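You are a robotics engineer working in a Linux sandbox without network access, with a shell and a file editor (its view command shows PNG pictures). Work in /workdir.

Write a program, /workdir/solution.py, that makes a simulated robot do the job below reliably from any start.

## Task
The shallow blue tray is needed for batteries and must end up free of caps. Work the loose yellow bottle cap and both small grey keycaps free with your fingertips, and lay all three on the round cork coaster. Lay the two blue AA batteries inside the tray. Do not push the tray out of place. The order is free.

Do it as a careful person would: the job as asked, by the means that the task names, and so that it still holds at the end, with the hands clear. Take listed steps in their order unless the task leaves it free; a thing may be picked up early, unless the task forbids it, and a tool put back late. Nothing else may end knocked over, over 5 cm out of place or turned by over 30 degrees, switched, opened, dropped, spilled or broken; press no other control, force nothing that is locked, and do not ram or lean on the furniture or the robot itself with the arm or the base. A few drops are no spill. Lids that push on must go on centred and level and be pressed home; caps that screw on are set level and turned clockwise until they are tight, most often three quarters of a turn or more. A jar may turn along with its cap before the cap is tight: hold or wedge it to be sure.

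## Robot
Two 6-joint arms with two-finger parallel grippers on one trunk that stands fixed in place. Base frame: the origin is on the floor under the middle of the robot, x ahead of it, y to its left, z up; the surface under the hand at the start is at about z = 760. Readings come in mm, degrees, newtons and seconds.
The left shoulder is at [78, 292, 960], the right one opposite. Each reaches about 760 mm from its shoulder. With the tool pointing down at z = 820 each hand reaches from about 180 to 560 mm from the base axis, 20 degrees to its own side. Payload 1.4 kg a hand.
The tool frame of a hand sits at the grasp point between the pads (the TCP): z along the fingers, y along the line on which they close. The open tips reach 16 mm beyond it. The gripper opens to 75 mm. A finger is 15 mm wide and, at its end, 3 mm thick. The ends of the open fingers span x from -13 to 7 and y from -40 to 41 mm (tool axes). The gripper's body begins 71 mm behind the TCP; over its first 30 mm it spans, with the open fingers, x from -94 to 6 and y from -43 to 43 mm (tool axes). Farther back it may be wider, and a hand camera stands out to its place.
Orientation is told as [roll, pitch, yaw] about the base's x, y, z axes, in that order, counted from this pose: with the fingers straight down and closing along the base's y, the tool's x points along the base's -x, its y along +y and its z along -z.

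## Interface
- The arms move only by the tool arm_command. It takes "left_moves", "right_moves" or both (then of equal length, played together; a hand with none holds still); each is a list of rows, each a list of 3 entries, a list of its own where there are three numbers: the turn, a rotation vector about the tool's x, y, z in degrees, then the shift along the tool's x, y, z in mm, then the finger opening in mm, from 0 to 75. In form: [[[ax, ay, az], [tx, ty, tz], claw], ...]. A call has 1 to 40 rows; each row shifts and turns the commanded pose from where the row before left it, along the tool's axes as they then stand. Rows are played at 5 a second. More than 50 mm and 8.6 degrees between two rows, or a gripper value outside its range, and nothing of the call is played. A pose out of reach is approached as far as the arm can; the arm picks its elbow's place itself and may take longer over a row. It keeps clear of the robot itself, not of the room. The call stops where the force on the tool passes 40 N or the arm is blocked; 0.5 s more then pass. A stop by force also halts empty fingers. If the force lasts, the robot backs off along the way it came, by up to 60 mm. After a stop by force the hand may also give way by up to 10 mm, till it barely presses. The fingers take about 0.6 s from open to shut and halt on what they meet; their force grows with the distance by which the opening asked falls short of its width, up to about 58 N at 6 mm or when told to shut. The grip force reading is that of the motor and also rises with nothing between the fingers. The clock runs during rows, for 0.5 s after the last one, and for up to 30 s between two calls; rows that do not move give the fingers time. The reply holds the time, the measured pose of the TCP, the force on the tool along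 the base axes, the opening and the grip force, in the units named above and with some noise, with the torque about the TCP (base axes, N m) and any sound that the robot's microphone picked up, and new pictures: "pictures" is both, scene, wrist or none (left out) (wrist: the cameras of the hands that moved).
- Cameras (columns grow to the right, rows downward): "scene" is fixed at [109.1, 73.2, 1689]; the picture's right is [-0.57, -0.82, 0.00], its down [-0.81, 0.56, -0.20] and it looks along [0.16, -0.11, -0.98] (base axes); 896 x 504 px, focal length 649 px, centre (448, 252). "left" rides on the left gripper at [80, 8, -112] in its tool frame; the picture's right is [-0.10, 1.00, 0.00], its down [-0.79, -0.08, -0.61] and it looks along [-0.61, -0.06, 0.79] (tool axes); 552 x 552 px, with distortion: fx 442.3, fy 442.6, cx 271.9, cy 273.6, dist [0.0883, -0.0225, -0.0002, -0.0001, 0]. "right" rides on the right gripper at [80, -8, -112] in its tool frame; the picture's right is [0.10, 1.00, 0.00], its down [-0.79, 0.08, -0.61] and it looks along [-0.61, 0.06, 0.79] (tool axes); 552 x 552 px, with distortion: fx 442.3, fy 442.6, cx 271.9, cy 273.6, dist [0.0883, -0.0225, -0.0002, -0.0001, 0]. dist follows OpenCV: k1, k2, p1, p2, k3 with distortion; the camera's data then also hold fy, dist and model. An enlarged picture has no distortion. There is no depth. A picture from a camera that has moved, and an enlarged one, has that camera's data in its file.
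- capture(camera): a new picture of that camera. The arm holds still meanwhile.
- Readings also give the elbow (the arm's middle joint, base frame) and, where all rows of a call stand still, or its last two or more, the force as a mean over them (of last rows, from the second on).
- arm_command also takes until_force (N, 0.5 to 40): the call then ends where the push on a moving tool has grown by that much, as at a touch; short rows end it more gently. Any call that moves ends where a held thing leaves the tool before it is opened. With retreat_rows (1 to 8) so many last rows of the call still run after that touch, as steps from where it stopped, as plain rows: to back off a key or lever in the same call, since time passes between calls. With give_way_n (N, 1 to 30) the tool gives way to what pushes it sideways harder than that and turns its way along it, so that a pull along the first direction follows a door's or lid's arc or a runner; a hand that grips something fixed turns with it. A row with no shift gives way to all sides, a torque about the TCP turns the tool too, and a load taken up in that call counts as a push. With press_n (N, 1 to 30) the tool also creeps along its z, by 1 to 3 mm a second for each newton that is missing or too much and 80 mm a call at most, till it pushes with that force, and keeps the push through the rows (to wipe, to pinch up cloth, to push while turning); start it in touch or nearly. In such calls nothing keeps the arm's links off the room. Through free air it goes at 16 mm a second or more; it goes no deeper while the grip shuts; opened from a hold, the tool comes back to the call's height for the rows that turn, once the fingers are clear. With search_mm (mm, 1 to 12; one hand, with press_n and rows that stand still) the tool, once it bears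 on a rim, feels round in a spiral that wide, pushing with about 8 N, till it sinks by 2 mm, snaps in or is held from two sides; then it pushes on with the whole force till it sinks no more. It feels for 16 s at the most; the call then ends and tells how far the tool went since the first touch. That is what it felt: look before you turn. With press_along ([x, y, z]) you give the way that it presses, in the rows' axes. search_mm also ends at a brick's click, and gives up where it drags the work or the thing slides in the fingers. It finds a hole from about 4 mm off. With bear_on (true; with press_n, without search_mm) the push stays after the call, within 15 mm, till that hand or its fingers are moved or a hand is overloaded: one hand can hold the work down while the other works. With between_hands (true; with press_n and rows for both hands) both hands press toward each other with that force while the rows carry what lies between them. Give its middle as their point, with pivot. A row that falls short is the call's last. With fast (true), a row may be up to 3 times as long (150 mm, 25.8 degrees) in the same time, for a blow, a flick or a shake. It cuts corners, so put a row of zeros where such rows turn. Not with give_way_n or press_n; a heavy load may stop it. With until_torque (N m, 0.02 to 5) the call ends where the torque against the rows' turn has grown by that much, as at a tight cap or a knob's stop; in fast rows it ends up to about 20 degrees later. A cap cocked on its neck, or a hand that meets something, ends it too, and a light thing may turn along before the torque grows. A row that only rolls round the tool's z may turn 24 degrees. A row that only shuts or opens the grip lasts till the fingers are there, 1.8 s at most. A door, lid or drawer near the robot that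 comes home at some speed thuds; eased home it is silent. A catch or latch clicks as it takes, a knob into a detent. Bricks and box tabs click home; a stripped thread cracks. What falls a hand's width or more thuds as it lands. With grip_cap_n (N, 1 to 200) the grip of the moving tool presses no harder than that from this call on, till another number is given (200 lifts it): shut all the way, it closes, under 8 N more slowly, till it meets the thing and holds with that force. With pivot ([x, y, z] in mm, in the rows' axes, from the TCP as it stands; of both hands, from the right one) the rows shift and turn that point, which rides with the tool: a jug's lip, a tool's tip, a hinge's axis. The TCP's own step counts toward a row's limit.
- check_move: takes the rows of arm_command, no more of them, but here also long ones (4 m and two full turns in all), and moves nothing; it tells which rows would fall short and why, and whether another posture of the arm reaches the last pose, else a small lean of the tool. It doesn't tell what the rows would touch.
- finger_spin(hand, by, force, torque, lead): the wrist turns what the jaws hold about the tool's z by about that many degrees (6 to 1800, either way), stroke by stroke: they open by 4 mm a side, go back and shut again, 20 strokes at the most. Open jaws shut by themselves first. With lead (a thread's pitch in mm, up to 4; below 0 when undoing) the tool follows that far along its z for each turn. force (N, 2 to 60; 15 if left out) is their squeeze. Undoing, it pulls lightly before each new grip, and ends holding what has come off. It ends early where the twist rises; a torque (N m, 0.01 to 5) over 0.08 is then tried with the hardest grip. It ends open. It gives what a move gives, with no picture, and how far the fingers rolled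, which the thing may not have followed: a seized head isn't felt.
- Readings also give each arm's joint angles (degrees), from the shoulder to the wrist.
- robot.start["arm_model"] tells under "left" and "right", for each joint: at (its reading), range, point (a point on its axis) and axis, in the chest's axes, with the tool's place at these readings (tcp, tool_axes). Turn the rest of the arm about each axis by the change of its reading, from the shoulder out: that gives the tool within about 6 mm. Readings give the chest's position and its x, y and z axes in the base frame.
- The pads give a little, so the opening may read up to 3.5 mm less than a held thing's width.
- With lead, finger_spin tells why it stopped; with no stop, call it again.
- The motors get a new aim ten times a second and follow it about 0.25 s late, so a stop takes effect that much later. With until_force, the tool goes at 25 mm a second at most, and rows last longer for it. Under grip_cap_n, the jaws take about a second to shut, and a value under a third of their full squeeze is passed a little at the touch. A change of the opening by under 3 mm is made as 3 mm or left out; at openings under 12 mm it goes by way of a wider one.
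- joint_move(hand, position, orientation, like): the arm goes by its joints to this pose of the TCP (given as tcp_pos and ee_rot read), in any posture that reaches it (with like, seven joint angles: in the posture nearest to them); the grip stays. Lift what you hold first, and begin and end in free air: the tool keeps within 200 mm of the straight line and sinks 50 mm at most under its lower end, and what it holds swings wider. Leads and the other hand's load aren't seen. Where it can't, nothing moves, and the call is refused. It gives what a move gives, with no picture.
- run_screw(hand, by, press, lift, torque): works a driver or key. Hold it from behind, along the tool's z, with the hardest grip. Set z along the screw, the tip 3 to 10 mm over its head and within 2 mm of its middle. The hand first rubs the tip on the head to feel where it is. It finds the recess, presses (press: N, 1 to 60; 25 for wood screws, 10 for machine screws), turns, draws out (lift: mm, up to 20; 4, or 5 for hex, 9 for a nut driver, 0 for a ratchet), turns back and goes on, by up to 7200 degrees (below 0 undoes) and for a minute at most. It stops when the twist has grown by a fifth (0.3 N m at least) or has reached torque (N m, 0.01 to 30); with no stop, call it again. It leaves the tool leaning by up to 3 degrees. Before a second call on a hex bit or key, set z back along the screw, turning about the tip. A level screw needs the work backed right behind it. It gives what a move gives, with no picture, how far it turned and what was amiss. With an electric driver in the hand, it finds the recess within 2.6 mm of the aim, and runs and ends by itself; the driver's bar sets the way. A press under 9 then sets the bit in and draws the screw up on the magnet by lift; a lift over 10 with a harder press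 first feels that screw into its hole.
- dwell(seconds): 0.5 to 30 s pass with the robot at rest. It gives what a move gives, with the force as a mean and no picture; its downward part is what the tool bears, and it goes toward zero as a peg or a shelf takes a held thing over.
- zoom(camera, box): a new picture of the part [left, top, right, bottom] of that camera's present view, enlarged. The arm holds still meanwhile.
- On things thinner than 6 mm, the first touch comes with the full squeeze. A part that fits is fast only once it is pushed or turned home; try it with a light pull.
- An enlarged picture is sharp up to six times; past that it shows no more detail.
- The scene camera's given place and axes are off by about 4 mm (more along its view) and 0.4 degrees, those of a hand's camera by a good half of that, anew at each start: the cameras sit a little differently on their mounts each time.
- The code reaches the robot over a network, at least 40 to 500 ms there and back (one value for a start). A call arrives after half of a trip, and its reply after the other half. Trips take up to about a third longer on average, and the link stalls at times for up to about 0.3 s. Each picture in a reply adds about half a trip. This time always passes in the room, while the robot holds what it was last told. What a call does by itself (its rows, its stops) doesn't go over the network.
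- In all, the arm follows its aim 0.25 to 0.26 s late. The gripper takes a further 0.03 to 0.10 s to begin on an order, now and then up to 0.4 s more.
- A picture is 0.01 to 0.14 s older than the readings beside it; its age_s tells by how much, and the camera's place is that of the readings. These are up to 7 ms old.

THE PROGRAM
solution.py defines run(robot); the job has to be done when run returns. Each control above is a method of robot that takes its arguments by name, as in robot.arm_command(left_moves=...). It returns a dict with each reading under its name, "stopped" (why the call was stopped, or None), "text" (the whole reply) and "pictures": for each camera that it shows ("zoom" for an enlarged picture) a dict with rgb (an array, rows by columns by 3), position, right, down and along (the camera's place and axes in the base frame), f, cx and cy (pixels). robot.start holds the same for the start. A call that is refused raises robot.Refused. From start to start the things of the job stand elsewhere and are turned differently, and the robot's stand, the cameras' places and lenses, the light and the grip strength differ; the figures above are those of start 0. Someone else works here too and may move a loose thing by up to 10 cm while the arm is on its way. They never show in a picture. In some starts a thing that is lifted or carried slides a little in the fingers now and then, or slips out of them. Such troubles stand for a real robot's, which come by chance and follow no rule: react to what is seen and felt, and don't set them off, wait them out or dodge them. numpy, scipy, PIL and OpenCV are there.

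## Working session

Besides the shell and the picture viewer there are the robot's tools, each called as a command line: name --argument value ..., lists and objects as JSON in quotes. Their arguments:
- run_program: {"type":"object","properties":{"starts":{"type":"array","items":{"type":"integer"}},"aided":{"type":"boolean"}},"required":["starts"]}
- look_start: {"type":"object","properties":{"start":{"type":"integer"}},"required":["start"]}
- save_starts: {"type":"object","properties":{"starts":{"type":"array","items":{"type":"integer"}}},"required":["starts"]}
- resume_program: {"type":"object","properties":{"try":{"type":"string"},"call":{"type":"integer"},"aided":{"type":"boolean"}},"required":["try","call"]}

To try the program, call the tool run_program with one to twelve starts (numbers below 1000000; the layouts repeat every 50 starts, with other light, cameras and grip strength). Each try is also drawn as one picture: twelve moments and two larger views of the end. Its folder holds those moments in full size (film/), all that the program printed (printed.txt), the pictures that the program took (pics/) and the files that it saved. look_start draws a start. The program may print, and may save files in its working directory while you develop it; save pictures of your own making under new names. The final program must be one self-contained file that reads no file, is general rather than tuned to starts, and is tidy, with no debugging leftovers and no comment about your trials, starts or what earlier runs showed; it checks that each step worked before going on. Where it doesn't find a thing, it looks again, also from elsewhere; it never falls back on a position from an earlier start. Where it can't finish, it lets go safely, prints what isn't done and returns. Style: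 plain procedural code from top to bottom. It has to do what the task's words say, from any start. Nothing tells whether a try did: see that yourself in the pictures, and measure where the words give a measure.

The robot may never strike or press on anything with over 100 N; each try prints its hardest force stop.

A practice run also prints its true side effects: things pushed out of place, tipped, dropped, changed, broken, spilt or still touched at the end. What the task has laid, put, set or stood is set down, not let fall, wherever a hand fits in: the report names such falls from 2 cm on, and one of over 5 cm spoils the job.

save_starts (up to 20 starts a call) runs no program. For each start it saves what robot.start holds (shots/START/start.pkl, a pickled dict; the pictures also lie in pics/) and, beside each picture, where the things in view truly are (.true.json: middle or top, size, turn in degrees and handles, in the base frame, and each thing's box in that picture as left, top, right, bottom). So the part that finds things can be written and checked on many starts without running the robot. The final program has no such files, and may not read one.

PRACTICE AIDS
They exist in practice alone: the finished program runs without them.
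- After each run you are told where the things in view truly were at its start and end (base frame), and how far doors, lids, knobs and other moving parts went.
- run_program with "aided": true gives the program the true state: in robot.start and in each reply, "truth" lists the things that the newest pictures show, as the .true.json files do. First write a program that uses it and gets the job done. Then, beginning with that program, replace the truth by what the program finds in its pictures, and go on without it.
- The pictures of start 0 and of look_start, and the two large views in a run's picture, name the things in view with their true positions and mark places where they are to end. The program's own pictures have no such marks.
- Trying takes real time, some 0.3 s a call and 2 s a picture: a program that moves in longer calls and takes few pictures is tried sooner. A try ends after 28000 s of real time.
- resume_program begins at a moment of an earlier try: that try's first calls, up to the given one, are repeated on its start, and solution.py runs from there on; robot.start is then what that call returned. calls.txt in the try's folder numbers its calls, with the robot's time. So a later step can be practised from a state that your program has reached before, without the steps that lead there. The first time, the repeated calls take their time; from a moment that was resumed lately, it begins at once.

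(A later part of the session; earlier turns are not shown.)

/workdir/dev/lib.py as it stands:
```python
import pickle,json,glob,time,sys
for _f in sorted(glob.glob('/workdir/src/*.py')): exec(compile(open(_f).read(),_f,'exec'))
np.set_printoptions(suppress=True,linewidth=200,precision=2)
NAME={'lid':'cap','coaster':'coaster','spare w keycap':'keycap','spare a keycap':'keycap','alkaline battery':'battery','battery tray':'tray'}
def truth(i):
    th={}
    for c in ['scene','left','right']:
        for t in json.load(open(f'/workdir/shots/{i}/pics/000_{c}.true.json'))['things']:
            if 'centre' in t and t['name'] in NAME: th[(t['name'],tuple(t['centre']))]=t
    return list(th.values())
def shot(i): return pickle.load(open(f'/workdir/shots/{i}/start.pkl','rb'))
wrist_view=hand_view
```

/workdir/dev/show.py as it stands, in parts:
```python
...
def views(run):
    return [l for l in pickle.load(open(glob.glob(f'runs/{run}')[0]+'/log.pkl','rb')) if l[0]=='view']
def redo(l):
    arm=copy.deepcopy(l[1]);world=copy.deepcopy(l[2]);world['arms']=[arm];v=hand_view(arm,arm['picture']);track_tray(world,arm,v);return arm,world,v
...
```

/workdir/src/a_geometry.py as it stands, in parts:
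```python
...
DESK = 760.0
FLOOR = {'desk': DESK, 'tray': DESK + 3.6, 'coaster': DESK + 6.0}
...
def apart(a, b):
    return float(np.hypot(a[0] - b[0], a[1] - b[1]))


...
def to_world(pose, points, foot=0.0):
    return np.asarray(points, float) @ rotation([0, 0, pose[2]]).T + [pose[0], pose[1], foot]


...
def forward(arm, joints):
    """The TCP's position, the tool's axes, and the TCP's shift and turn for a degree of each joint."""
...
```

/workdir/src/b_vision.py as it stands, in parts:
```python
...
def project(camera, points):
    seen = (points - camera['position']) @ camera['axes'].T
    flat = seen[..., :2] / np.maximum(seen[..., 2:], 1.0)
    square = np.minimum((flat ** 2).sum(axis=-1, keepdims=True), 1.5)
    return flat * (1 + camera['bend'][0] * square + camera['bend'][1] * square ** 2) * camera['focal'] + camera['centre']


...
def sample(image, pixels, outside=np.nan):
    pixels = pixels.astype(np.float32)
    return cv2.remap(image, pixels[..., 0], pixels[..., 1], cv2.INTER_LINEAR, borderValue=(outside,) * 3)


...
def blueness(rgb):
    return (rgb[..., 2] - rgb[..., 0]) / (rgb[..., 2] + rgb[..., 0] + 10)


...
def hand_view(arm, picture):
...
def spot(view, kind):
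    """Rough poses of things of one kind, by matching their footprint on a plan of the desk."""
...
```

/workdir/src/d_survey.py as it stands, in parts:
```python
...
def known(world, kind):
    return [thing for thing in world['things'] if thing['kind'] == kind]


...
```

```bash
cd /workdir && cat src/e_plan.py src/f_job.py
```

```text
# ---------------------------------------------------------------- planning

@lru_cache(maxsize=64)
def finger_ends(opening):
    return np.vstack([finger_points(opening, side, np.linspace(16, -12, 9), 5) for side in (-1, 1)])


def fingers_at(pose, opening):
    return pose[0] + finger_ends(opening) @ pose[1].T


def tip_height(pose, opening):
    return fingers_at(pose, opening)[:, 2].min()


def clearance(world, points, but=None):
    """How far points stay from the tray's walls and from the things that lie about."""
    least = np.inf
    for thing in world['things']:
        if thing is but or thing['kind'] == 'coaster':
            continue
        beside, top = distance_from(thing, points), FLOOR[thing['rests_on']] + SIZE[thing['kind']][2]
        if thing['kind'] == 'tray':
            beside = np.abs(beside + TRAY_WALL / 2) - TRAY_WALL / 2
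        least = min(least, np.maximum(beside, points[:, 2] - top).min())
    return least


def grip_pose(thing, axes, opening):
    """The hand's pose with a thing between the fingers and their tips just clear of what it rests on."""
    position = np.r_[thing['pose'][:2], 0.0] - axes @ GRIP_POINT
    return raised((position, axes), FLOOR[thing['rests_on']] + TIP_GAP - tip_height((position, axes), opening))


def grips(world, thing):
    """Ways to put the open fingers round a thing. The roomy and upright ones have the most merit."""
    kind = thing['kind']
    step = {'cap': 10, 'keycap': 90, 'battery': 180}[kind]
    ways = []
    for yaw, lean, roll, gap in product(thing['pose'][2] + np.arange(0, 360, step), LEANS, rolls(kind), (3.0, 4.0, 5.0, 6.0)):
        opening = SIZE[kind][1] + 2 * gap
        pose = grip_pose(thing, tool_axes(yaw, lean, roll), opening)
        room = min(gap, clearance(world, fingers_at(pose, opening), but=thing))
        if room > -1:
            merit = room - 0.03 * lean - 0.15 * abs(roll)
            ways.append({'pose': pose, 'yaw': yaw, 'lean': lean, 'opening': opening, 'merit': merit})
    return ways


def rolls(kind):
    """A battery may be held rolled about its own axis, which lets the arm reach farther."""
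    return (0, -8, 8, -15, 15) if kind == 'battery' else (0,)


def make_load(thing, pose, lean):
    """A thing as the fingers hold it, with its hull in the tool's frame."""
    kind = thing['kind']
    foot = min(FLOOR[thing['rests_on']], tip_height(pose, SIZE[kind][1]) - 1.5)
    hull = (to_world(thing['pose'], solid(kind), foot) - pose[0]) @ pose[1]
    hull[:, 1] -= hull[:, 1].mean()
    return {'kind': kind, 'hull': hull, 'lean': lean, 'taken_at': pose}


def berths(world, kind):
    """Places on the coaster or in the tray, each with a merit. Those near the edge leave room for the other things."""
    goal = known(world, GOAL[kind])[0]
    if goal['kind'] == 'coaster':
        places = [(23 * np.cos(angle), 23 * np.sin(angle), 0.0) for angle in np.radians(np.arange(0, 360, 60))]
    else:
        places = [(x, y, -0.1 * abs(x) - 0.05 * abs(abs(y) - 22)) for x in (-15, 0, 15) for y in (-30, -22, 0, 22, 30)]
    return [(to_world(goal['pose'], [x, y, 0]), merit) for x, y, merit in places]


def plan_laying(world, arm, load):
    """The best way to let go of a load, level as it was taken up, or None if the arm reaches none."""
    kind = load['kind']
    opening = SIZE[kind][1] + 2 * RELEASE_GAP
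    goal = known(world, GOAL[kind])[0]
    usual = goal['pose'][2] if kind == 'battery' else bearing(arm, goal['pose'])
    hand = hand_pose(arm)[0]
    ways = []
    for (place, merit), turn, roll in product(berths(world, kind), range(-180, 180, 15), rolls(kind)):
        axes = tool_axes(usual + turn, load['lean'], roll)
        hull = load['hull'] @ axes.T
        pose = np.r_[place[:2] - hull[:, :2].mean(axis=0), FLOOR[goal['kind']] - hull[:, 2].min()], axes
        pose = raised(pose, max(0.5, FLOOR[goal['kind']] + TIP_GAP - tip_height(pose, opening)))
        room = clearance(world, np.vstack([pose[0] + hull, fingers_at(pose, opening)]))
        merit += min(room, AMPLE_ROOM) - 0.1 * abs(roll) - 0.015 * abs(wrapped(turn, 180))
        merit -= 0.005 * (apart(pose[0], hand) - apart(goal['pose'], hand))
        if room > 0.5:
            ways.append({'pose': pose, 'merit': merit})
    return best_reached(arm, ways, CARRY)


def plan_taking(world, thing):
    """An arm and a grip with which a thing can be both taken and laid where it belongs, or None."""
    ways = grips(world, thing)
    for arm in world['arms'][::-1] if thing['kind'] == 'battery' else world['arms']:
        best, best_merit = None, -np.inf
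        for lean in LEANS:
            worthwhile = [way for way in ways if way['lean'] == lean and way['merit'] + AMPLE_ROOM - 0.3 > best_merit]
            grip = best_reached(arm, worthwhile, APPROACH)
            laying = grip and plan_laying(world, arm, make_load(thing, grip['pose'], lean))
            if laying and grip['merit'] + laying['merit'] > best_merit:
                best, best_merit = grip, grip['merit'] + laying['merit']
        if best:
            return dict(best, arm=arm)
    return None
# ---------------------------------------------------------------- the job

def holds(arm):
    return arm['load'] is not None and arm['width'] > 5


def has_shifted(thing, before):
    period = {'cap': 1, 'keycap': 90, 'battery': 180}[thing['kind']]
    return apart(thing['pose'], before) > 8 or abs(wrapped(thing['pose'][2] - before[2], period)) > 7


def line_up(robot, world, thing, grip):
    """Brings the open fingers over a thing by sight. Gives the pose in which to grip, or None if it is not there."""
    arm, before, pose = grip['arm'], thing['pose'], grip['pose']
    make_way(robot, world, arm)
    rise(robot, arm, 45.0)
    arm['opening'] = grip['opening']
    for heights, pace in (((APPROACH,), FAST), (((APPROACH + HOVER) / 2, HOVER), SLOW)):
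        for height in heights:
            move(robot, arm, raised(pose, height), pace)
        look(robot, world, arm)
        if not thing['just_seen'] or has_shifted(thing, before):
            return None
        pose = grip_pose(thing, pose[1], grip['opening'])
    return pose


def take(robot, world, thing, grip):
    """Picks a thing up and tells whether the fingers hold it."""
    arm = grip['arm']
    pose = line_up(robot, world, thing, grip)
    if pose is None:
        thing['checked'] = thing['just_seen']
        return False
    thing['checked'] = False
    if lower(robot, arm, pose, (-3.0, -6.0, -9.0) if thing['rests_on'] == 'desk' else ()) < 5:
        set_fingers(robot, arm, 0.0)
        if 0.45 * SIZE[thing['kind']][1] < arm['width'] < grip['opening'] - 2:
            arm['load'] = make_load(thing, hand_pose(arm), grip['lean'])
            forget(world, thing)
            move(robot, arm, raised(hand_pose(arm), CARRY), SLOW)
            return holds(arm)
        set_fingers(robot, arm, grip['opening'])
    rise(robot, arm, 35.0)
    return False


def release(robot, world, arm):
    """Opens the fingers a little and draws them straight up. The thing is taken to lie where they were."""
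    kind = arm['load']['kind']
    position, axes = hand_pose(arm)
    place = position + axes @ arm['load']['hull'].mean(axis=0)
    pose = np.r_[place[:2], np.degrees(np.arctan2(-axes[0, 1], axes[1, 1]))]
    set_fingers(robot, arm, max(arm['width'], SIZE[kind][1]) + 2 * RELEASE_GAP)
    arm['load'] = None
    world['things'].append({'kind': kind, 'pose': pose, 'rests_on': support_at(world, pose), 'checked': False})
    rise(robot, arm, 35.0)


def lay(robot, world, arm):
    """Carries the load low to where it belongs, looks again and sets it down. Tells whether it did."""
    kind = GOAL[arm['load']['kind']]
    over = None
    for _ in range(8):
        laying = holds(arm) and search(robot, world, kind) and plan_laying(world, arm, arm['load'])
        if not laying or not holds(arm):
            return False
        pose, goal = laying['pose'], known(world, kind)[0]
        if over is None or apart(over[0], pose[0]) > 6 or np.linalg.norm(turn_between(over[1], pose[1])) > 5:
            over = raised(pose, CARRY)
            move(robot, arm, over, STEADY)
            look(robot, world, arm)
            if goal['just_seen']:
                continue
        elif lower(robot, arm, pose) < 8 and holds(arm):
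            release(robot, world, arm)
            return True
        if holds(arm):
            inspect(robot, world, goal)
        over = None
    return False


def let_go(robot, world, arm):
    """Empties a hand: what it still holds goes back where it was taken from."""
    if holds(arm):
        pose = arm['load']['taken_at']
        rise(robot, arm, CARRY)
        move(robot, arm, raised(pose, CARRY), STEADY)
        lower(robot, arm, pose)
    if holds(arm):
        release(robot, world, arm)
    elif arm['load']:
        world['last_place'][arm['load']['kind']] = hand_pose(arm)[0][:2]
        arm['load'] = None
        rise(robot, arm, 35.0)


def take_stock(robot, world):
    """Looks at every thing that was touched or doubted since it was last seen, and searches for the missing ones."""
    for kind in ('tray', 'coaster', 'cap', 'keycap', 'battery'):
        for thing in known(world, kind):
            if not thing['checked']:
                inspect(robot, world, thing)
        search(robot, world, kind)


def next_task(world):
    """The next thing to move, with a grip for it: the tray is emptied before it is filled."""
    waiting = [thing for kind in ('cap', 'keycap', 'battery') for thing in known(world, kind)
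               if known(world, GOAL[kind]) and not is_home(world, thing)]
    for thing in waiting:
        grip = plan_taking(world, thing)
        if grip:
            return thing, grip
    return None, None


def unfinished(world):
    counts = {kind: COUNT[kind] - sum(is_home(world, thing) for thing in known(world, kind)) for kind in GOAL}
    return [f'{count} {kind} not brought to the {GOAL[kind]}' for kind, count in counts.items() if count]


def do_job(robot, world):
    for arm in world['arms']:
        park(robot, arm)
    if not all(gauge(robot, world, arm) for arm in world['arms'][::-1]):
        return
    reviewed = False
    for _ in range(30):
        take_stock(robot, world)
        thing, grip = next_task(world)
        if thing is None and reviewed:
            return
        reviewed = thing is None
        if reviewed:
            for other in world['things']:
                other['checked'] = other['just_seen']
        elif not (take(robot, world, thing, grip) and lay(robot, world, grip['arm'])):
            let_go(robot, world, grip['arm'])


def run(robot):
    world = {'arms': [make_arm(robot.start, name) for name in ('left', 'right')], 'things': [], 'refuted': [],
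             'last_place': {}}
    try:
        do_job(robot, world)
    except robot.Refused as refusal:
        print('A call was refused:', refusal)
    for arm in world['arms']:
        let_go(robot, world, arm)
        park(robot, arm)
    problems = unfinished(world)
    print('Not done: ' + '; '.join(problems) if problems else 'Done.')
```

```bash
cd /workdir && cat dev/hook.py dev/show.py dev/build.sh dev/edit.py; ls dev; cat dev/sm.py
```

```text
# ================= development hook
import pickle as _pk, copy as _cp, traceback as _tb
_L=[];_T=[];_S={'n':0}
np.set_printoptions(suppress=True,linewidth=200,precision=1)
def _say(*a): _T.append(' '.join(str(x) for x in a))
def _brief(w): return ' '.join(f"{t['kind'][:3]}{np.round(t['pose']).astype(int).tolist()}{'*' if t.get('just_seen') else '' if t.get('checked') else '?'}" for t in w['things']).replace(', ',',')
def _wrap(name,fn):
    f=globals()[name]
    globals()[name]=lambda *a,**k: fn(f,*a,**k)
def _play(f,robot,arm,rows,**k):
    class R:
        def arm_command(self,**kw):
            r=robot.arm_command(**kw);_S['r']=r;_S['n']+=1;return r
    ok=f(R(),arm,rows,**k);r=_S['r']
    if not ok:_say('   !!',r['stopped'],r['text'][-300:].replace('\n',' | '))
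    snd=[l for l in r['text'].split('\n') if 'sound' in l.lower() or 'thud' in l.lower()]
    if snd:_say('   sound',snd)
    return ok
_wrap('play',_play)
def _move(f,robot,arm,pose,*a,**k):
    q0=arm['joints'];ok=f(robot,arm,pose,*a,**k);p=hand_pose(arm);r=_S['r']
    _say(f"  {_S['n']} t{r['time']:.0f} move",arm['name'][0],pose[0],'err',p[0]-pose[0],'F',r[arm['name']+'_contact_force'],'w',arm['width'])
    _L.append(('move',arm['name'],pose,q0,arm['joints'],arm['aim'],arm['sag'],arm['offsets'],r[arm['name']+'_contact_force']))
    return ok
_wrap('move',_move)
def _tt(f,world,arm,view):
    _L.append(('view',_cp.deepcopy(arm),_cp.deepcopy({k:v for k,v in world.items() if k!='arms'}),_S['r'].get('truth'),_S['n']));_S['v']=sum(l[0]=='view' for l in _L)-1
    return f(world,arm,view)
_wrap('track_tray',_tt)
def _look(f,robot,world,arm,*a,**k):
    g=f(robot,world,arm,*a,**k);t=known(world,'tray')
    _say(f" V{_S['v']}",arm['name'][0],'G' if g else '-',_brief(world));return g
_wrap('look',_look)
def _step(name):
    def g(f,*a,**k):
        d=[x for x in a if isinstance(x,str)]+[f"{x['kind']}" for x in a if isinstance(x,dict) and 'kind' in x]+[f"{x['arm']['name']} yaw {wrapped(x['yaw']):.0f} lean {x['lean']} open {x['opening']:.1f} merit {x['merit']:.1f}" for x in a if isinstance(x,dict) and 'merit' in x]
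        _say('>',name,*d);r=f(*a,**k);_say('<',name,r if not isinstance(r,list) else np.round(r).tolist());return r
    _wrap(name,g)
for _n in('take','lay','let_go','leads','inspect'):_step(_n)
def _sf(f,robot,arm,o):
    p=hand_pose(arm)[0];f(robot,arm,o);h=hand_pose(arm);_say('  fingers',round(o,1),'->',arm['width'],_S['r'][arm['name']+'_grip_force'],'shift',h[0]-p,'tips %.1f'%(tip_height(h,arm['width'])-DESK))
_wrap('set_fingers',_sf)
def _sv(f,arms,pic):
    _L.append(('scene',_cp.deepcopy(arms),pic));return f(arms,pic)
_wrap('scene_view',_sv)
def _run(f,robot):
    try:f(robot)
    except Exception:
        _say(_tb.format_exc());print(_tb.format_exc()[-600:])
    _pk.dump(_L,open('log.pkl','wb'));open('dev.txt','w').write('\n'.join(_T)+'\n')
_wrap('run',_run)
exec(open('dev/lib.py').read())
import copy,os;ROUGH=os.environ.get('R')
# usage: show.py run:view ... ; redraws the survey of these views
def views(run):
    return [l for l in pickle.load(open(glob.glob(f'runs/{run}')[0]+'/log.pkl','rb')) if l[0]=='view']
def redo(l):
    arm=copy.deepcopy(l[1]);world=copy.deepcopy(l[2]);world['arms']=[arm];v=hand_view(arm,arm['picture']);track_tray(world,arm,v);return arm,world,v
if __name__=='__main__':
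    o=[];C={}
    for a in sys.argv[1:]:
        run,k=a.split(':');C.setdefault(run,None);C[run]=C[run] or views(run);arm,world,v=redo(C[run][int(k)])
        im=np.clip(v['sharp']*1.1,0,255).astype(np.uint8)[:400].copy();im[cv2.Canny((v['clear'][:400]*255).astype(np.uint8),50,100)>0]=(90,90,255);txt=[]
        for kind in('coaster','battery','cap','keycap'):
            for t in measure(world,v,kind)+[dict(t,quality=0) for t in spot(v,kind) if apart(t['pose'],v['middle'])<40 and kind!='coaster' and ROUGH]:
                z=FLOOR[t.get('rests_on','desk')];P=to_world(t['pose'],solid(kind) if kind!='coaster' else contour(kind,6),z)
                cv2.polylines(im,[cv2.convexHull(project(v['camera'],P).round().astype(np.int32))],True,(255,0,0) if t['quality']>.6 else (255,255,255),1)
                txt.append(f"{kind[:3]}{np.round(t['pose']).astype(int).tolist()} q{t['quality']:.2f} s{t['score']:.2f} a{t['alone']:.2f} v{t['seen']:.2f}")
        cv2.putText(im,a[-12:],(5,395),0,.5,(255,255,255),1);o.append(im);print(a,'; '.join(txt))
    while len(o)%3:o.append(o[0]*0)
    cv2.imwrite('dev/v.png',np.vstack([np.hstack(o[k:k+3]) for k in range(0,len(o),3)])[:,:,::-1])
cd /workdir
python - "$1" <<'P'
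import sys,glob
s='\n\n\n'.join(open(f).read().strip('\n') for f in sorted(glob.glob('src/*.py')))+'\n'
if sys.argv[1]!='final': s+=open('dev/hook.py').read()
open('solution.py','w').write(s)
P
def edit(p,*pairs):
    p='/workdir/src/'+p;s=open(p).read()
    for a,b in pairs:
        if isinstance(a,tuple): a=s[s.index(a[0]):s.index(a[1]) if a[1] else None]
        assert a in s,a
        s=s.replace(a,b)
    open(p,'w').write(s)
D.pkl
M.npy
a10.py
a2.py
a3.py
a4.py
a5.py
a6.py
a7.py
a8.py
a9.py
base.py
base2.py
build.sh
c1.py
c2.py
c3.py
c4.py
c5.py
c6.py
e1.py
e2.py
e3.py
edit.py
ev.py
hook.py
j1.py
j2.py
kin.py
lib.py
list.py
list2.py
o1.txt
o2.txt
p1.pkl
p1.py
p2.py
p3.py
p4.py
p5.py
rows.pkl
s1.png
s2.png
sheet.py
show.py
sl.py
sm.py
src_v1
t1.py
t10.py
t2.py
t3.py
t4.py
t5.py
t6.py
t7.py
t8.py
t9.py
tr.py
v.png
vis0.py
vis1.py
import sys,glob,re,pickle,numpy as np
for run in [r for a in sys.argv[1:] for r in sorted(glob.glob('/workdir/runs/'+a))]:
    o=[];v=0
    for l in open(run+'/dev.txt'):
        if l.startswith(' V'): v=int(l.split()[0][1:])
        elif l.startswith('> take'): p=l.split();o.append(f"| {p[2][:3]}{p[3][0]}{p[7]}")
        elif l.startswith('< take False'): o.append(f'X@{v}')
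        elif l.startswith('< lay False'): o.append(f'LAYX@{v}')
        elif l.startswith('  fingers'): p=l.split();o.append(('g' if p[1]=='0.0' else 'r')+f"{p[3] if p[1]=='0.0' else ''}/{p[-1]}")
        elif l.startswith('> inspect'): o.append('i')
        elif l.startswith('> leads'): o.append('L'+l.split()[2][:3])
        elif '!!' in l: o.append(f'STOP@{v}({l.split("):")[-1][:40].strip()})')
        elif 'Traceback' in l: o.append('CRASH')
        elif l.startswith('   sound'): o.append('SOUND')
    last={};mv=[]
    for k,l in enumerate([l for l in pickle.load(open(run+'/log.pkl','rb')) if l[0]=='view']):
        for t in l[3] or []:
            if t['name'] in('battery tray','coaster') and 'centre' in t:
                c=np.array([*t['centre'][:2],t['yaw']]);n=t['name'][:3]
                if n in last:
                    d=c-last[n];d[2]=(d[2]+90)%180-90
                    if np.abs(d).max()>1: mv.append(f"{n}@{k}{d.astype(int).tolist()}")
                last[n]=c
    print(run.split('/')[-1],f'V{v}',*o,'MOVED',*mv)
```

```bash
cd /workdir && export OMP_NUM_THREADS=1 OPENBLAS_NUM_THREADS=1 && cat dev/lib.py && cat > dev/u1.py <<'E'
exec(open('dev/show.py').read().split("if __name__")[0])
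o=[]
for a in sys.argv[1:]:
    run,k=a.split(':');arm,world,v=redo(views(run)[int(k)])
    im=np.clip(v['sharp']*1.1,0,255).astype(np.uint8)[:400].copy()
    m=np.dstack([v['maps']['battery']*255,v['maps']['tray']*255,(1-v['clear'])*120]).astype(np.uint8)[:400]
    o.append(np.vstack([im,m]))
    print(a,[(np.round(t['pose']).tolist(),round(t['score'],2),round(t['seen'],2)) for t in spot(v,'battery')],[np.round(t['pose']).tolist() for t in known(world,'battery')],v['middle'],v['sight'])
cv2.imwrite('dev/v.png',np.hstack(o)[:,:,::-1])
E
python dev/u1.py 011_start4:33 011_start5:30 011_start4:32
```

```text
import pickle,json,glob,time,sys
for _f in sorted(glob.glob('/workdir/src/*.py')): exec(compile(open(_f).read(),_f,'exec'))
np.set_printoptions(suppress=True,linewidth=200,precision=2)
NAME={'lid':'cap','coaster':'coaster','spare w keycap':'keycap','spare a keycap':'keycap','alkaline battery':'battery','battery tray':'tray'}
def truth(i):
    th={}
    for c in ['scene','left','right']:
        for t in json.load(open(f'/workdir/shots/{i}/pics/000_{c}.true.json'))['things']:
            if 'centre' in t and t['name'] in NAME: th[(t['name'],tuple(t['centre']))]=t
    return list(th.values())
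def shot(i): return pickle.load(open(f'/workdir/shots/{i}/start.pkl','rb'))
wrist_view=hand_view
011_start4:33 [] [[389.0, -151.0, -21.0], [512.0, -24.0, -1.0]] [ 404.17 -156.44] 97.19628839040189
011_start5:30 [] [[454.0, -313.0, -54.0], [509.0, -67.0, 1.0]] [ 458.22 -322.05] 96.2982772255479
011_start4:32 [([400.0, -156.0, -30.0], 0.44, 1.0)] [[388.0, -152.0, -23.0], [512.0, -24.0, -1.0]] [ 420.24 -164.51] 116.34866414136616
```

View /workdir/dev/v.png

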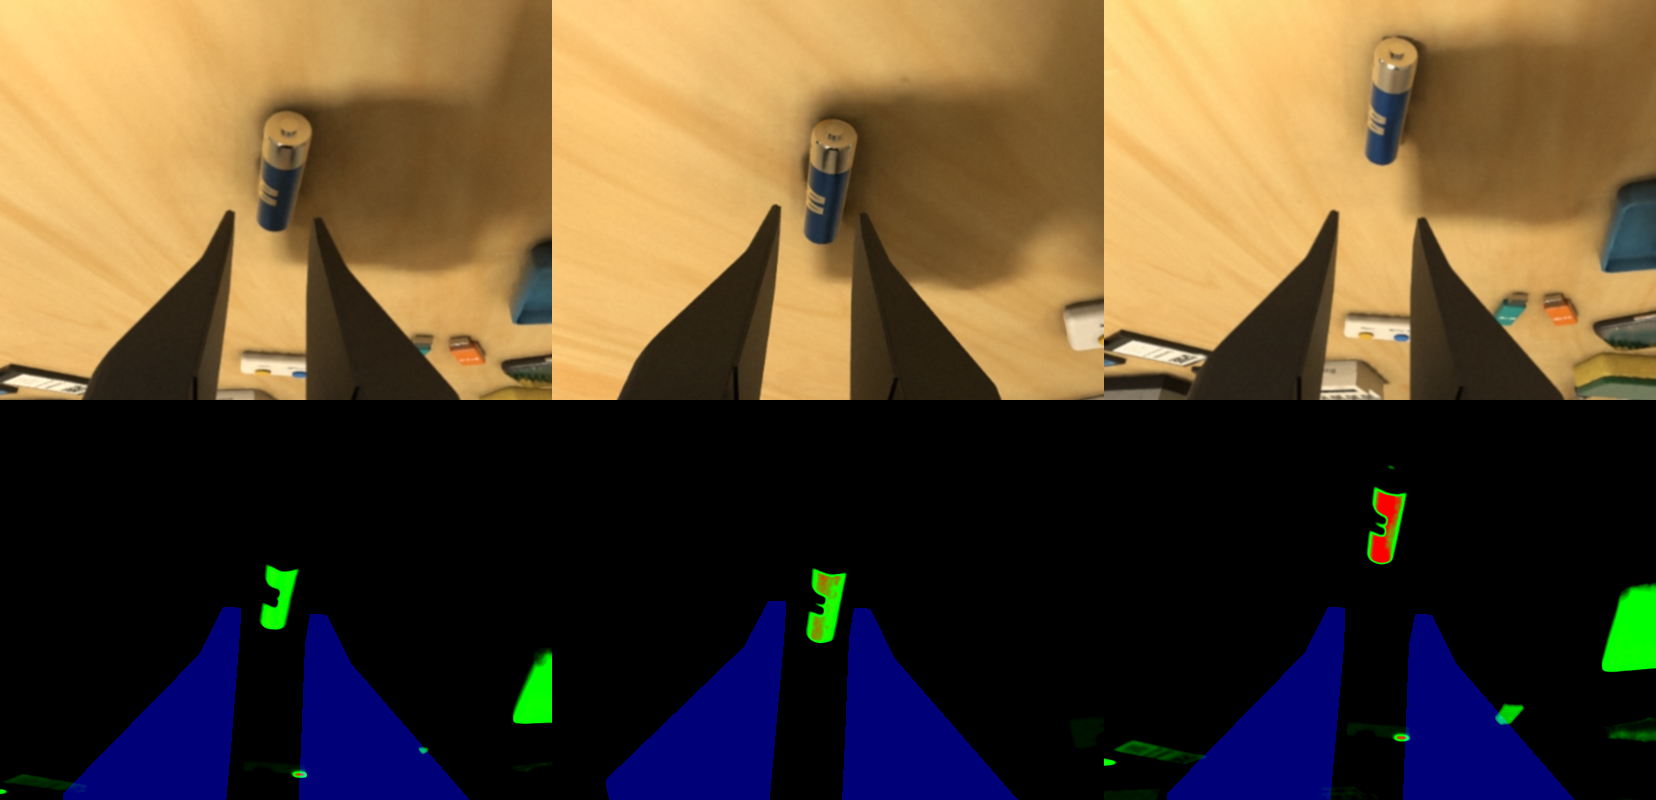

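```bash
cd /workdir && export OMP_NUM_THREADS=1 OPENBLAS_NUM_THREADS=1 && ls runs && cat > dev/u2.py <<'E'
exec(open('dev/show.py').read().split("if __name__")[0])
import matplotlib;matplotlib.use('Agg');import matplotlib.pyplot as plt
E
python -c "import matplotlib" ; cat > dev/u2.py <<'E'
exec(open('dev/show.py').read().split("if __name__")[0])
R=[]
for run in [r.split('/')[-1] for a in sys.argv[1:] for r in sorted(glob.glob('runs/'+a))]:
    V=views(run)
    for k,l in enumerate(V[:45]):
        arm=copy.deepcopy(l[1]);world=l[2]
        if not arm['gauged']: continue
        v=hand_view(arm,arm['picture'])
        def col(P):
            px=project(v['camera'],P)[None];c=sample(v['sharp'],px)[0];ok=sample(v['clear'],px,0.)[0]>.99
            return c[ok] if ok.mean()>.8 else None
        for t in world['things']:
            if apart(t['pose'],v['middle'])>v['sight']: continue
            if t['kind']=='battery':
                P=to_world(t['pose'],[(x,y,12) for x in np.linspace(-20,20,30) for y in np.linspace(-4,4,9)],FLOOR[t['rests_on']]);c=col(P)
                if c is None: continue
                s=(c[:,2]+3)/(c[:,1]+3);c=np.median(c[s>=np.percentile(s,60)],axis=0)
                R.append((run,k,'B'+t['rests_on'],*c))
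            if t['kind']=='tray':
                P=to_world(t['pose'],[(x,y,4) for x in np.linspace(-28,28,20) for y in np.linspace(-45,45,30)],DESK);c=col(P)
                if c is None: continue
                c=c[blueness(c)>0.05]
                if len(c)>50: R.append((run,k,'T',*np.median(c,axis=0)))
pickle.dump(R,open('dev/u2.pkl','wb'))
for run in sorted({r[0] for r in R}):
    s=run
    for kind in('T','Bdesk','Btray'):
        c=np.array([r[3:] for r in R if r[0]==run and r[2]==kind])
        if len(c): gb=(c[:,1]+3)/(c[:,2]+3);s+=f" | {kind} gb {np.percentile(gb,[0,50,100])} blue {np.percentile(blueness(c),[0,50,100])} G {np.percentile(c[:,1],[0,100]).round()}"
    print(s)
E
python dev/u2.py '011*' '010*' '009*'
```

```text
004_start0
005_start0
005_start3
006_start8
007_start0
008_start0
009_start0
009_start1
010_start0
010_start1
010_start2
011_start1
011_start2
011_start4
011_start5
9a
9bTraceback (most recent call last):
  File "<string>", line 1, in <module>
    import matplotlib
ModuleNotFoundError: No module named 'matplotlib'
Traceback (most recent call last):
  File "/workdir/dev/u2.py", line 4, in <module>
    V=views(run)
  File "<string>", line 5, in views
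FileNotFoundError: [Errno 2] No such file or directory: 'runs/010_start0/log.pkl'
```

```bash
cd /workdir && export OMP_NUM_THREADS=1 OPENBLAS_NUM_THREADS=1 && ls runs/*/log.pkl; python dev/u2.py '011*' '009*' '008*'
```

```text
runs/004_start0/log.pkl
runs/005_start0/log.pkl
runs/005_start3/log.pkl
runs/006_start8/log.pkl
runs/007_start0/log.pkl
runs/008_start0/log.pkl
runs/009_start0/log.pkl
runs/009_start1/log.pkl
runs/011_start1/log.pkl
runs/011_start2/log.pkl
runs/011_start4/log.pkl
runs/011_start5/log.pkl
runs/9a/log.pkl
runs/9b/log.pkl
009_start0 | T gb [0.82 0.9  1.11] blue [0.09 0.25 0.29] G [ 41. 109.] | Bdesk gb [0.67 0.7  0.72] blue [0.32 0.36 0.4 ] G [27. 66.] | Btray gb [0.6  0.63 0.64] blue [0.4  0.44 0.47] G [54. 59.]
009_start1 | T gb [0.85 0.88 1.08] blue [0.06 0.26 0.31] G [ 41. 114.] | Bdesk gb [0.69 0.69 0.7 ] blue [0.34 0.35 0.35] G [46. 47.]
011_start1 | T gb [0.73 0.88 1.04] blue [0.07 0.25 0.36] G [ 42. 111.] | Bdesk gb [0.52 0.68 1.66] blue [-0.35  0.34  0.64] G [ 32. 126.] | Btray gb [0.59 0.61 0.81] blue [0.33 0.45 0.49] G [48. 78.]
011_start2 | T gb [0.8  0.88 1.02] blue [0.13 0.26 0.29] G [ 52. 111.] | Bdesk gb [0.6  0.64 0.69] blue [0.35 0.44 0.59] G [30. 76.] | Btray gb [0.59 0.63 0.65] blue [0.42 0.46 0.56] G [35. 67.]
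011_start4 | T gb [0.85 0.89 0.98] blue [0.14 0.25 0.29] G [ 52. 118.] | Bdesk gb [0.62 0.67 0.89] blue [0.12 0.37 0.45] G [30. 64.] | Btray gb [0.63 0.63 0.63] blue [0.44 0.44 0.44] G [56. 56.]
011_start5 | T gb [0.84 0.88 0.94] blue [0.16 0.27 0.33] G [ 57. 121.] | Bdesk gb [0.57 0.69 0.79] blue [0.23 0.37 0.61] G [ 28. 187.] | Btray gb [0.67 0.67 0.67] blue [0.47 0.47 0.47] G [57. 57.]
```

```bash
cd /workdir && grep -n -B9 "fingers 0.0" runs/011_start2/dev.txt | cut -c1-150 | sed 's/  */ /g' | head -66
```

```text
33- V9 l G tra[390,-54,-2]* bat[362,-138,-4]* cap[389,-80,0]* key[405,-27,-2] key[375,-26,-2] coa[300,161,0] bat[388,-306,13]
34- 27 t56 move l [388.9 -78.8 821.2] err [-0.5 0.6 -2. ] F [-3.6, 3.6, 1.3] w 44.1
35- 28 t58 move l [388.9 -78.8 803.7] err [-0.3 0. 0. ] F [0.0, -1.0, 1.4] w 44.1
36- V10 l - tra[390,-54,-2] bat[362,-138,-4] cap[390,-78,0]* key[405,-27,-2] key[375,-26,-2] coa[300,161,0] bat[388,-306,13]
37- 30 t60 move l [390.2 -77.5 800.7] err [-0.8 -1.3 0.3] F [-2.5, 1.1, -0.9] w 44.1
38- 31 t62 move l [390.2 -77.5 796.7] err [ 0.3 0. -0.7] F [-1.4, 1.2, 0.6] w 44.1
39- 32 t63 move l [390.2 -77.5 790.7] err [0.1 1. 0.5] F [2.7, -3.6, 0.8] w 44.1
40- 33 t64 move l [390.2 -77.5 786.7] err [-1.6 1.2 -4.1] F [2.4, -2.3, -0.1] w 44.1
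41- 34 t65 move l [390.2 -77.5 783.7] err [ 1.6 -3.3 4.2] F [-4.5, 4.7, 0.1] w 44.1
42: fingers 0.0 -> 30.9 9.5 shift [ 1.9 -1.7 2.6] tips 13.4
--
62- V13 l G tra[388,-55,-1]* bat[362,-138,-4] key[404,-27,-2]* key[374,-26,-1]* coa[298,162,0] bat[388,-306,13] cap[309,148,0]
63- 50 t93 move l [404.5 -27. 820.8] err [-0.7 0.6 -2.5] F [0.8, -0.5, 0.8] w 27.9
64- 51 t95 move l [404.5 -27. 803.3] err [ 1.4 -0.5 2.1] F [-0.1, 0.4, 2.0] w 27.9
65- V14 l G tra[388,-55,-1]* bat[362,-138,-4] key[404,-27,-2]* key[374,-26,-2]* coa[298,162,0] bat[388,-306,13] cap[309,148,0]
66- 53 t97 move l [404.6 -26.8 800.3] err [ 0.5 1.7 -0.7] F [0.5, -1.1, 1.2] w 27.9
67- 54 t98 move l [404.6 -26.8 796.3] err [-0.3 -0.8 2.1] F [-0.9, 0.7, 1.1] w 27.9
68- 55 t100 move l [404.6 -26.8 790.3] err [-0.6 0.6 -0.5] F [3.9, -3.8, 0.5] w 27.9
69- 56 t101 move l [404.6 -26.8 786.3] err [ 0.3 -1.5 -0. ] F [-4.7, 5.0, -0.2] w 27.9
70- 57 t102 move l [404.6 -26.8 783.3] err [-0.5 1. -1.7] F [3.7, -4.0, 2.0] w 27.9
71: fingers 0.0 -> 16.6 11.2 shift [-0.6 0.8 0.2] tips 5.3
--
94- V17 l G tra[388,-55,-1]* bat[362,-138,-4] key[374,-26,-2]* coa[301,164,0] bat[388,-306,13] cap[310,150,0] key[288,186,45]
95- 76 t134 move l [374.4 -26.5 820.8] err [ 0.4 1.3 -1.9] F [0.7, 0.8, 1.2] w 28.3
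96- 77 t136 move l [374.4 -26.5 803.3] err [ 0.9 -0.6 -1.2] F [0.2, -1.3, 1.9] w 28.3
97- V18 l G tra[387,-56,-1]* bat[362,-138,-4] key[373,-27,88]* coa[301,164,0] bat[388,-306,13] cap[310,150,0] key[288,186,45]
98- 79 t138 move l [374.3 -27.4 800.3] err [1. 0.3 0.8] F [1.2, -0.7, 1.3] w 28.3
99- 80 t139 move l [374.3 -27.4 796.3] err [ 0.6 -0.3 1.3] F [-3.7, 2.7, 1.4] w 28.3
100- 81 t140 move l [374.3 -27.4 790.3] err [-0.5 0.4 1.1] F [0.7, -0.1, 1.1] w 28.3
101- 82 t142 move l [374.3 -27.4 786.3] err [-0.5 -0.2 -0.9] F [0.1, -0.5, 0.6] w 28.3
102- 83 t143 move l [374.3 -27.4 783.3] err [-0.6 0.4 -0.6] F [-0.8, 0.5, 1.6] w 28.3
103: fingers 0.0 -> 16.8 12.6 shift [-0.1 0.3 -0.9] tips 5.3
--
141- V28 l G tra[390,-53,-1]* bat[363,-138,-3] coa[301,162,0] bat[388,-306,13] cap[309,148,0] key[287,183,45] key[376,-26,-2]*
142- 115 t202 move l [376.8 -26.1 820.8] err [-1.1 0.2 0.2] F [0.3, -0.7, 1.6] w 27.9
143- 116 t203 move l [376.8 -26.1 803.3] err [-0.4 -0.4 0.1] F [0.7, -1.3, 1.7] w 27.9
144- V29 l G tra[390,-53,-1]* bat[363,-138,-3] coa[301,162,0] bat[388,-306,13] cap[309,148,0] key[287,183,45] key[376,-26,-3]*
145- 118 t206 move l [376.7 -26. 800.3] err [-1.2 0.7 -0.9] F [-2.9, 1.6, 1.7] w 27.9
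146- 119 t207 move l [376.7 -26. 796.3] err [-0.1 -0. -0.6] F [-0.3, -0.4, 1.6] w 27.9
147- 120 t208 move l [376.7 -26. 790.3] err [1. 0.1 1.7] F [-2.6, 1.5, 1.5] w 27.9
148- 121 t209 move l [376.7 -26. 786.3] err [-0.9 1.3 -2.3] F [-1.2, 1.2, 1.4] w 27.9
149- 122 t210 move l [376.7 -26. 783.3] err [-0.4 0.4 -0.2] F [0.4, -1.6, 0.8] w 27.9
150: fingers 0.0 -> 15.8 11.8 shift [ 2.7 -1.5 1.9] tips 8.4
--
175- 142 t245 move r [ 362.5 -134.1 796.7] err [-0.7 -0.6 -0.2] F [3.8, 1.6, -2.0] w 26.0
176- 143 t246 move r [ 362.5 -134.1 792.7] err [2.5 0.3 1.4] F [-3.6, -1.1, 0.5] w 26.0
177- 144 t247 move r [ 362.5 -134.1 792.7] err [-0.8 0.8 -2.6] F [-0.5, -1.0, 1.4] w 26.0
178- 145 t248 move r [ 362.5 -134.1 786.7] err [0.1 0.9 0.6] F [-1.6, -1.0, 2.6] w 26.0
179- 146 t250 move r [ 362.5 -134.1 782.7] err [1.8 0.1 0.1] F [-0.3, 0.5, 1.4] w 26.0
180- 147 t251 move r [ 362.5 -134.1 779.7] err [-0.8 0.7 0.2] F [0.2, -0.9, 1.9] w 26.0
181- 148 t252 move r [ 362.5 -134.1 776.7] err [0.6 0.1 0.6] F [-3.7, -1.7, 1.1] w 26.0
182- 149 t253 move r [ 362.5 -134.1 773.7] err [-0. 0.4 1.8] F [-1.5, -1.0, 3.5] w 26.0
183- 150 t254 move r [ 362.5 -134.1 770.7] err [0.2 0.1 4.7] F [1.2, 1.5, 5.3] w 26.0
184: fingers 0.0 -> 13.7 12.2 shift [-0.4 -0.1 0.4] tips -0.8
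--
206- 167 t285 move r [ 388.7 -306.1 799.7] err [0.6 0.2 0.4] F [-0.1, 0.0, 1.2] w 26.0
207- V37 r - tra[388,-50,-1] coa[302,163,0] bat[386,-306,13]* cap[311,149,0] key[289,184,45] key[315,183,12] bat[389,-74,-1]
208- 169 t287 move r [ 386.8 -306. 796.7] err [-0.3 -0. -0. ] F [0.6, 0.1, 1.8] w 26.0
209- 170 t288 move r [ 386.8 -306. 792.7] err [-0.7 0.2 -0.9] F [-0.4, 0.5, 1.7] w 26.0
210- 171 t289 move r [ 386.8 -306. 786.7] err [-0.6 -0.3 0.1] F [0.0, -0.3, 1.5] w 26.0
211- 172 t291 move r [ 386.8 -306. 782.7] err [ 1. -0.2 0. ] F [0.6, -0.4, 2.0] w 26.0
212- 173 t292 move r [ 386.8 -306. 779.7] err [-0.8 -0.1 0.4] F [-0.8, -0.7, 2.0] w 26.0
213- 174 t293 move r [ 386.8 -306. 776.7] err [-0.6 0.3 -0.3] F [-0.3, -0.4, 2.7] w 26.0
214- 175 t294 move r [ 386.8 -306. 773.7] err [-0.6 0.8 2.5] F [-0.4, 0.2, 4.5] w 26.0
215: fingers 0.0 -> 13.7 13.1 shift [ 1.2 -1. 0.4] tips 0.1
```

```bash
cd /workdir && cat > dev/u3.py <<'E'
exec(open('dev/lib.py').read())
L=[l for l in pickle.load(open('runs/011_start2/log.pkl','rb')) if l[0]=='move']
np.set_printoptions(precision=2,sign=' ',floatmode='fixed')
prev={}
for k,l in enumerate(L):
    _,name,pose,q0,q1,aim,sag,off,F=l
    if pose[0][2]<825 and name=='left' and k<45:
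        print(k,round(pose[0][2]),'daim',aim-prev.get(name,aim),'dq',q1-q0,'aim-q',aim-q1)
    prev[name]=aim
E
python dev/u3.py
```

```text
16 821 daim [-0.35  0.42  4.12 -3.81 -0.15 -0.43] dq [-0.19  0.81  3.02 -3.09  0.03 -0.30] aim-q [-0.18  0.87 -0.08  0.05 -0.46 -0.58]
17 804 daim [ 0.00  0.72  2.27 -3.19 -0.11 -0.11] dq [ 0.02  0.97  1.69 -2.65 -0.01 -0.07] aim-q [-0.20  0.62  0.50 -0.48 -0.55 -0.62]
18 801 daim [-0.23 -1.45  0.86 -0.95 -0.13 -0.26] dq [-0.19 -0.15  0.91 -1.08 -0.43 -0.51] aim-q [-0.28 -0.77  0.62 -0.51 -0.32 -0.38]
19 797 daim [-0.09  1.55  0.62 -0.80  0.57  0.62] dq [-0.09  0.24  0.69 -0.94  0.32  0.19] aim-q [-0.27  0.53  0.55 -0.37 -0.08  0.05]
20 791 daim [ 0.00  0.35  0.59 -0.92 -0.49  0.00] dq [-0.14  0.49  0.15 -0.32 -0.23  0.01] aim-q [-0.13  0.39  0.99 -0.97 -0.34  0.04]
21 787 daim [ 0.29  0.16  0.73 -1.13  0.49  0.00] dq [ 0.14  0.23  1.55 -1.79  0.01  0.04] aim-q [ 0.01  0.31  0.16 -0.31  0.15 -0.01]
22 784 daim [ 0.00  0.14 -1.11  0.00  0.09  0.00] dq [ 0.07  0.21 -1.63  0.59  0.06 -0.00] aim-q [-0.06  0.24  0.68 -0.90  0.18 -0.01]
23 817 daim [-0.07 -2.79 -4.81  5.82 -0.20 -0.17] dq [-0.19 -1.47 -3.85  4.97 -0.06 -0.03] aim-q [ 0.11 -1.05  0.26 -0.13  0.09 -0.07]
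24 820 daim [-17.58 -43.74  74.27 -31.92   8.41  42.19] dq [-17.13 -44.39  74.38 -31.63   8.42  42.10] aim-q [-0.34 -0.40  0.14 -0.42  0.07  0.02]
25 811 daim [-0.44  2.28  1.40 -2.21  0.00  0.00] dq [-0.45  1.25  1.35 -1.99  0.18  0.06] aim-q [-0.35  0.61  0.19 -0.62 -0.11 -0.05]
26 807 daim [ 0.00  0.66 -0.95 -0.95 -0.41  0.00] dq [-0.29  0.77 -0.41 -0.79 -0.40 -0.09] aim-q [-0.06  0.50 -0.36 -0.78 -0.12  0.04]
27 801 daim [ 0.27  0.84  1.59 -1.54  0.54  0.00] dq [ 0.16  0.71  0.71 -1.81  0.33  0.06] aim-q [ 0.05  0.63  0.53 -0.52  0.09 -0.02]
28 797 daim [ 0.07  0.72  0.34 -0.75 -0.53  0.00] dq [ 0.16  0.83  0.29 -0.43 -0.02  0.07] aim-q [-0.05  0.51  0.58 -0.84 -0.42 -0.09]
29 794 daim [-0.37  0.40  0.27 -0.93 -0.11 -0.40] dq [-0.28  0.49  0.38 -1.29 -0.28  0.02] aim-q [-0.14  0.43  0.46 -0.48 -0.26 -0.50]
30 812 daim [-0.05 -4.20 -2.34  4.76  0.07  0.22] dq [-0.13 -3.15 -1.54  4.18 -0.21 -0.14] aim-q [-0.11 -0.58 -0.33  0.13  0.02 -0.11]
33 821 daim [ 0.00  0.34  4.57 -4.31 -0.67 -0.75] dq [ 0.03  0.70  4.03 -3.66 -0.29 -0.28] aim-q [ 0.13  0.44  0.51 -0.47 -0.15 -0.29]
34 803 daim [ 0.00  0.77  2.08 -3.10  0.52  0.00] dq [-0.03  0.86  1.28 -2.58  0.10 -0.06] aim-q [ 0.15  0.35  1.30 -0.99  0.27 -0.23]
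35 800 daim [-0.48  0.00  0.77 -0.97 -0.61 -0.23] dq [-0.23 -0.10  1.61 -1.44 -0.08 -0.12] aim-q [-0.13  0.40  0.57 -0.64 -0.35 -0.37]
36 796 daim [ 0.40  0.40  0.00 -0.48 -0.16  0.00] dq [ 0.13  0.11  0.09 -0.45 -0.46 -0.08] aim-q [ 0.14  0.69  0.49 -0.67 -0.05 -0.29]
37 790 daim [ 0.00  0.68  0.63 -0.99  0.60  0.00] dq [ 0.04  0.31  1.38 -1.67  0.34 -0.16] aim-q [ 0.10  1.05 -0.26  0.01  0.21 -0.13]
38 786 daim [ 0.00  0.65 -1.03  0.00 -0.47  0.38] dq [ 0.07  0.91 -0.94  0.03 -0.14 -0.03] aim-q [ 0.03  0.79 -0.36 -0.03 -0.12  0.28]
39 783 daim [-0.30  0.00  1.44 -0.66  0.00  0.16] dq [-0.22  0.05  1.04 -0.78 -0.08  0.31] aim-q [-0.05  0.74  0.04  0.09 -0.03  0.13]
40 808 daim [ 0.04 -3.07 -3.11  5.09  0.11 -0.11] dq [ 0.01 -1.72 -2.82  4.40 -0.01  0.00] aim-q [-0.01 -0.68 -0.11  0.42  0.07  0.11]
41 812 daim [-12.05 -44.45  74.25 -30.82  -4.61 -55.62] dq [-11.68 -44.62  73.36 -29.28  -3.88 -55.05] aim-q [-0.38 -0.51  0.79 -1.12 -0.67 -0.46]
42 803 daim [-0.31  3.45  0.00 -2.19 -0.19 -0.10] dq [-0.36  1.95  0.71 -2.90 -0.29 -0.15] aim-q [-0.27  0.96  0.09 -0.42 -0.46 -0.36]
43 799 daim [ 0.00  0.81 -0.62 -0.96 -0.12  0.00] dq [-0.06  1.10 -0.18 -0.64 -0.24 -0.07] aim-q [-0.21  0.67 -0.35 -0.74 -0.33 -0.29]
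44 799 daim [ 0.00 -1.56 -0.16 -0.25  0.48  0.00] dq [ 0.09 -0.29 -0.30 -0.60  0.18  0.03] aim-q [-0.30 -0.60 -0.21 -0.39 -0.03 -0.31]
```

```bash
cd /workdir && export OMP_NUM_THREADS=1 OPENBLAS_NUM_THREADS=1 && cat > dev/u4.py <<'E'
exec(open('dev/lib.py').read())
np.set_printoptions(precision=2,sign=' ',floatmode='fixed')
S=[]
for run in sorted(glob.glob('runs/011*')+glob.glob('runs/009*')):
    A=pickle.load(open(run+'/log.pkl','rb'));arms={l[1]['name']:l[1] for l in A if l[0]=='view'}
    L=[l for l in A if l[0]=='move'];prev={};seq={}
    for l in L:
        _,name,pose,q0,q1,aim,sag,off,F=l
        small=np.abs(q1-q0).max()<7 and pose[0][2]>779 and name in prev
        if not small: seq[name]=[];S.append((name,arms.get(name),seq[name]))
        else: seq[name].append((aim-prev[name],q1-q0,aim-q1,q1))
        prev[name]=aim
for nm in('left','right'):
    seqs=[(a,s) for n,a,s in S if n==nm and len(s)>=5]
    # lag fit within sequences
    lag=[]
    for j in range(6):
        X=[];Y=[]
        for a,s in seqs:
            u=[(np.sign(x[1][j]),x[2][j]) for x in s if abs(x[1][j])>.15]
            if len(u)>2: u=np.array(u);u-=u.mean(0);X+=list(u[:,0]);Y+=list(u[:,1])
        X=np.array(X);Y=np.array(Y);lag.append(X@Y/(X@X))
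    lag=np.array(lag);print(nm,len(seqs),'lag',lag)
    R=[];R1=[];R2=[];C=[]
    for a,s in seqs:
        r=np.array([x[2]-lag*np.clip(x[1]/.15,-1,1) for x in s]);
        R+=list(r-r.mean(0));R1+=list(r[1:]-r[:-1]);R2+=list(r[3:]-r[:-3])
        J=forward(a,s[0][3])[2];C+=list((r-r.mean(0))@J.T)
    print(' sd',np.std(R,0),'d1',np.std(R1,0),'d3',np.std(R2,0));print(np.corrcoef(np.array(R).T));print(' cart',np.std(C,0))
E
python dev/u4.py; sed -n 1,40p dev/c6.py | cut -c1-160
```

```text
left 44 lag [ 0.09  0.69  0.23  0.17  0.13  0.18]
 sd [ 0.09  0.30  0.30  0.28  0.17  0.17] d1 [ 0.12  0.44  0.39  0.40  0.20  0.21] d3 [ 0.14  0.50  0.48  0.43  0.28  0.27]
[[ 1.00 -0.10  0.08 -0.08  0.48  0.30]
 [-0.10  1.00 -0.53  0.49 -0.11 -0.05]
 [ 0.08 -0.53  1.00 -0.80  0.05  0.13]
 [-0.08  0.49 -0.80  1.00 -0.08 -0.15]
 [ 0.48 -0.11  0.05 -0.08  1.00  0.33]
 [ 0.30 -0.05  0.13 -0.15  0.33  1.00]]
 cart [ 1.04  0.75  1.97  0.21  0.30  0.17]
right 20 lag [ 0.11  0.69  0.17  0.12  0.16  0.17]
 sd [ 0.09  0.34  0.35  0.34  0.18  0.18] d1 [ 0.12  0.44  0.51  0.45  0.20  0.24] d3 [ 0.14  0.60  0.59  0.56  0.29  0.29]
[[ 1.00 -0.08  0.09  0.01  0.32  0.29]
 [-0.08  1.00 -0.51  0.23  0.12 -0.02]
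 [ 0.09 -0.51  1.00 -0.75  0.06  0.08]
 [ 0.01  0.23 -0.75  1.00 -0.15 -0.06]
 [ 0.32  0.12  0.06 -0.15  1.00  0.25]
 [ 0.29 -0.02  0.08 -0.06  0.25  1.00]]
 cart [ 1.13  0.84  2.41  0.24  0.29  0.18]
exec(open('dev/show.py').read().split("if __name__")[0])
np.set_printoptions(precision=3)
R=[];rng=np.random.default_rng(0)
def add(tag,v,pic,c):
    r=np.sqrt(rng.uniform(0,30**2,600));a=rng.uniform(0,7,600);px=project(v['camera'],np.c_[c[0]+r*np.cos(a),c[1]+r*np.sin(a),np.full(600,765.)])[None]
    ok=(sample(v['clear'],px,0.)[0]>.99)&(sample(v['laden'],px,1.)[0]<.1)
    if ok.sum()<200: return
    k=np.nanmedian(sample(v['red'],px)[0][ok]);m=(v['blue']<-.25)&(v['laden']<.1)&(v['clear']>0)&(v['sharp'][...,1]>50)
    hole=np.zeros(m.shape,np.uint8);cv2.fillConvexPoly(hole,cv2.convexHull(project(v['camera'],to_world([*c[:2],0],contour('coaster',3,-20),DESK)).astype(np.int
    w=v['red'][m&(hole==0)];R.append((k,tag,np.percentile(w,[10,50,90,97]),(pic['rgb'][...,0][m]>250).mean()))
for run in('007*','9a','9b'):
    for n,l in enumerate(views(run)):
        T=[t for t in l[3] or [] if t['name']=='coaster' and 'centre' in t]
        if T and n%2: add(f'{run}:{n}',hand_view(l[1],l[1]['picture']),l[1]['picture'],T[0]['centre'])
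for i in range(40):
    s=shot(i);T=[t for t in truth(i) if t['name']=='coaster'][0];add(f's{i}',hand_view(make_arm(s,'left'),s['pictures']['left']),s['pictures']['left'],T['centre
R.sort(key=lambda r:r[0]);print(len(R))
for r in R[:7]+R[-3:]+sorted(R,key=lambda r:-r[3])[:6]: print(r[1],'cork %.3f'%r[0],'wood',r[2],'clipped %.2f'%r[3])
print(make_arm(s,'left')['range'])
```

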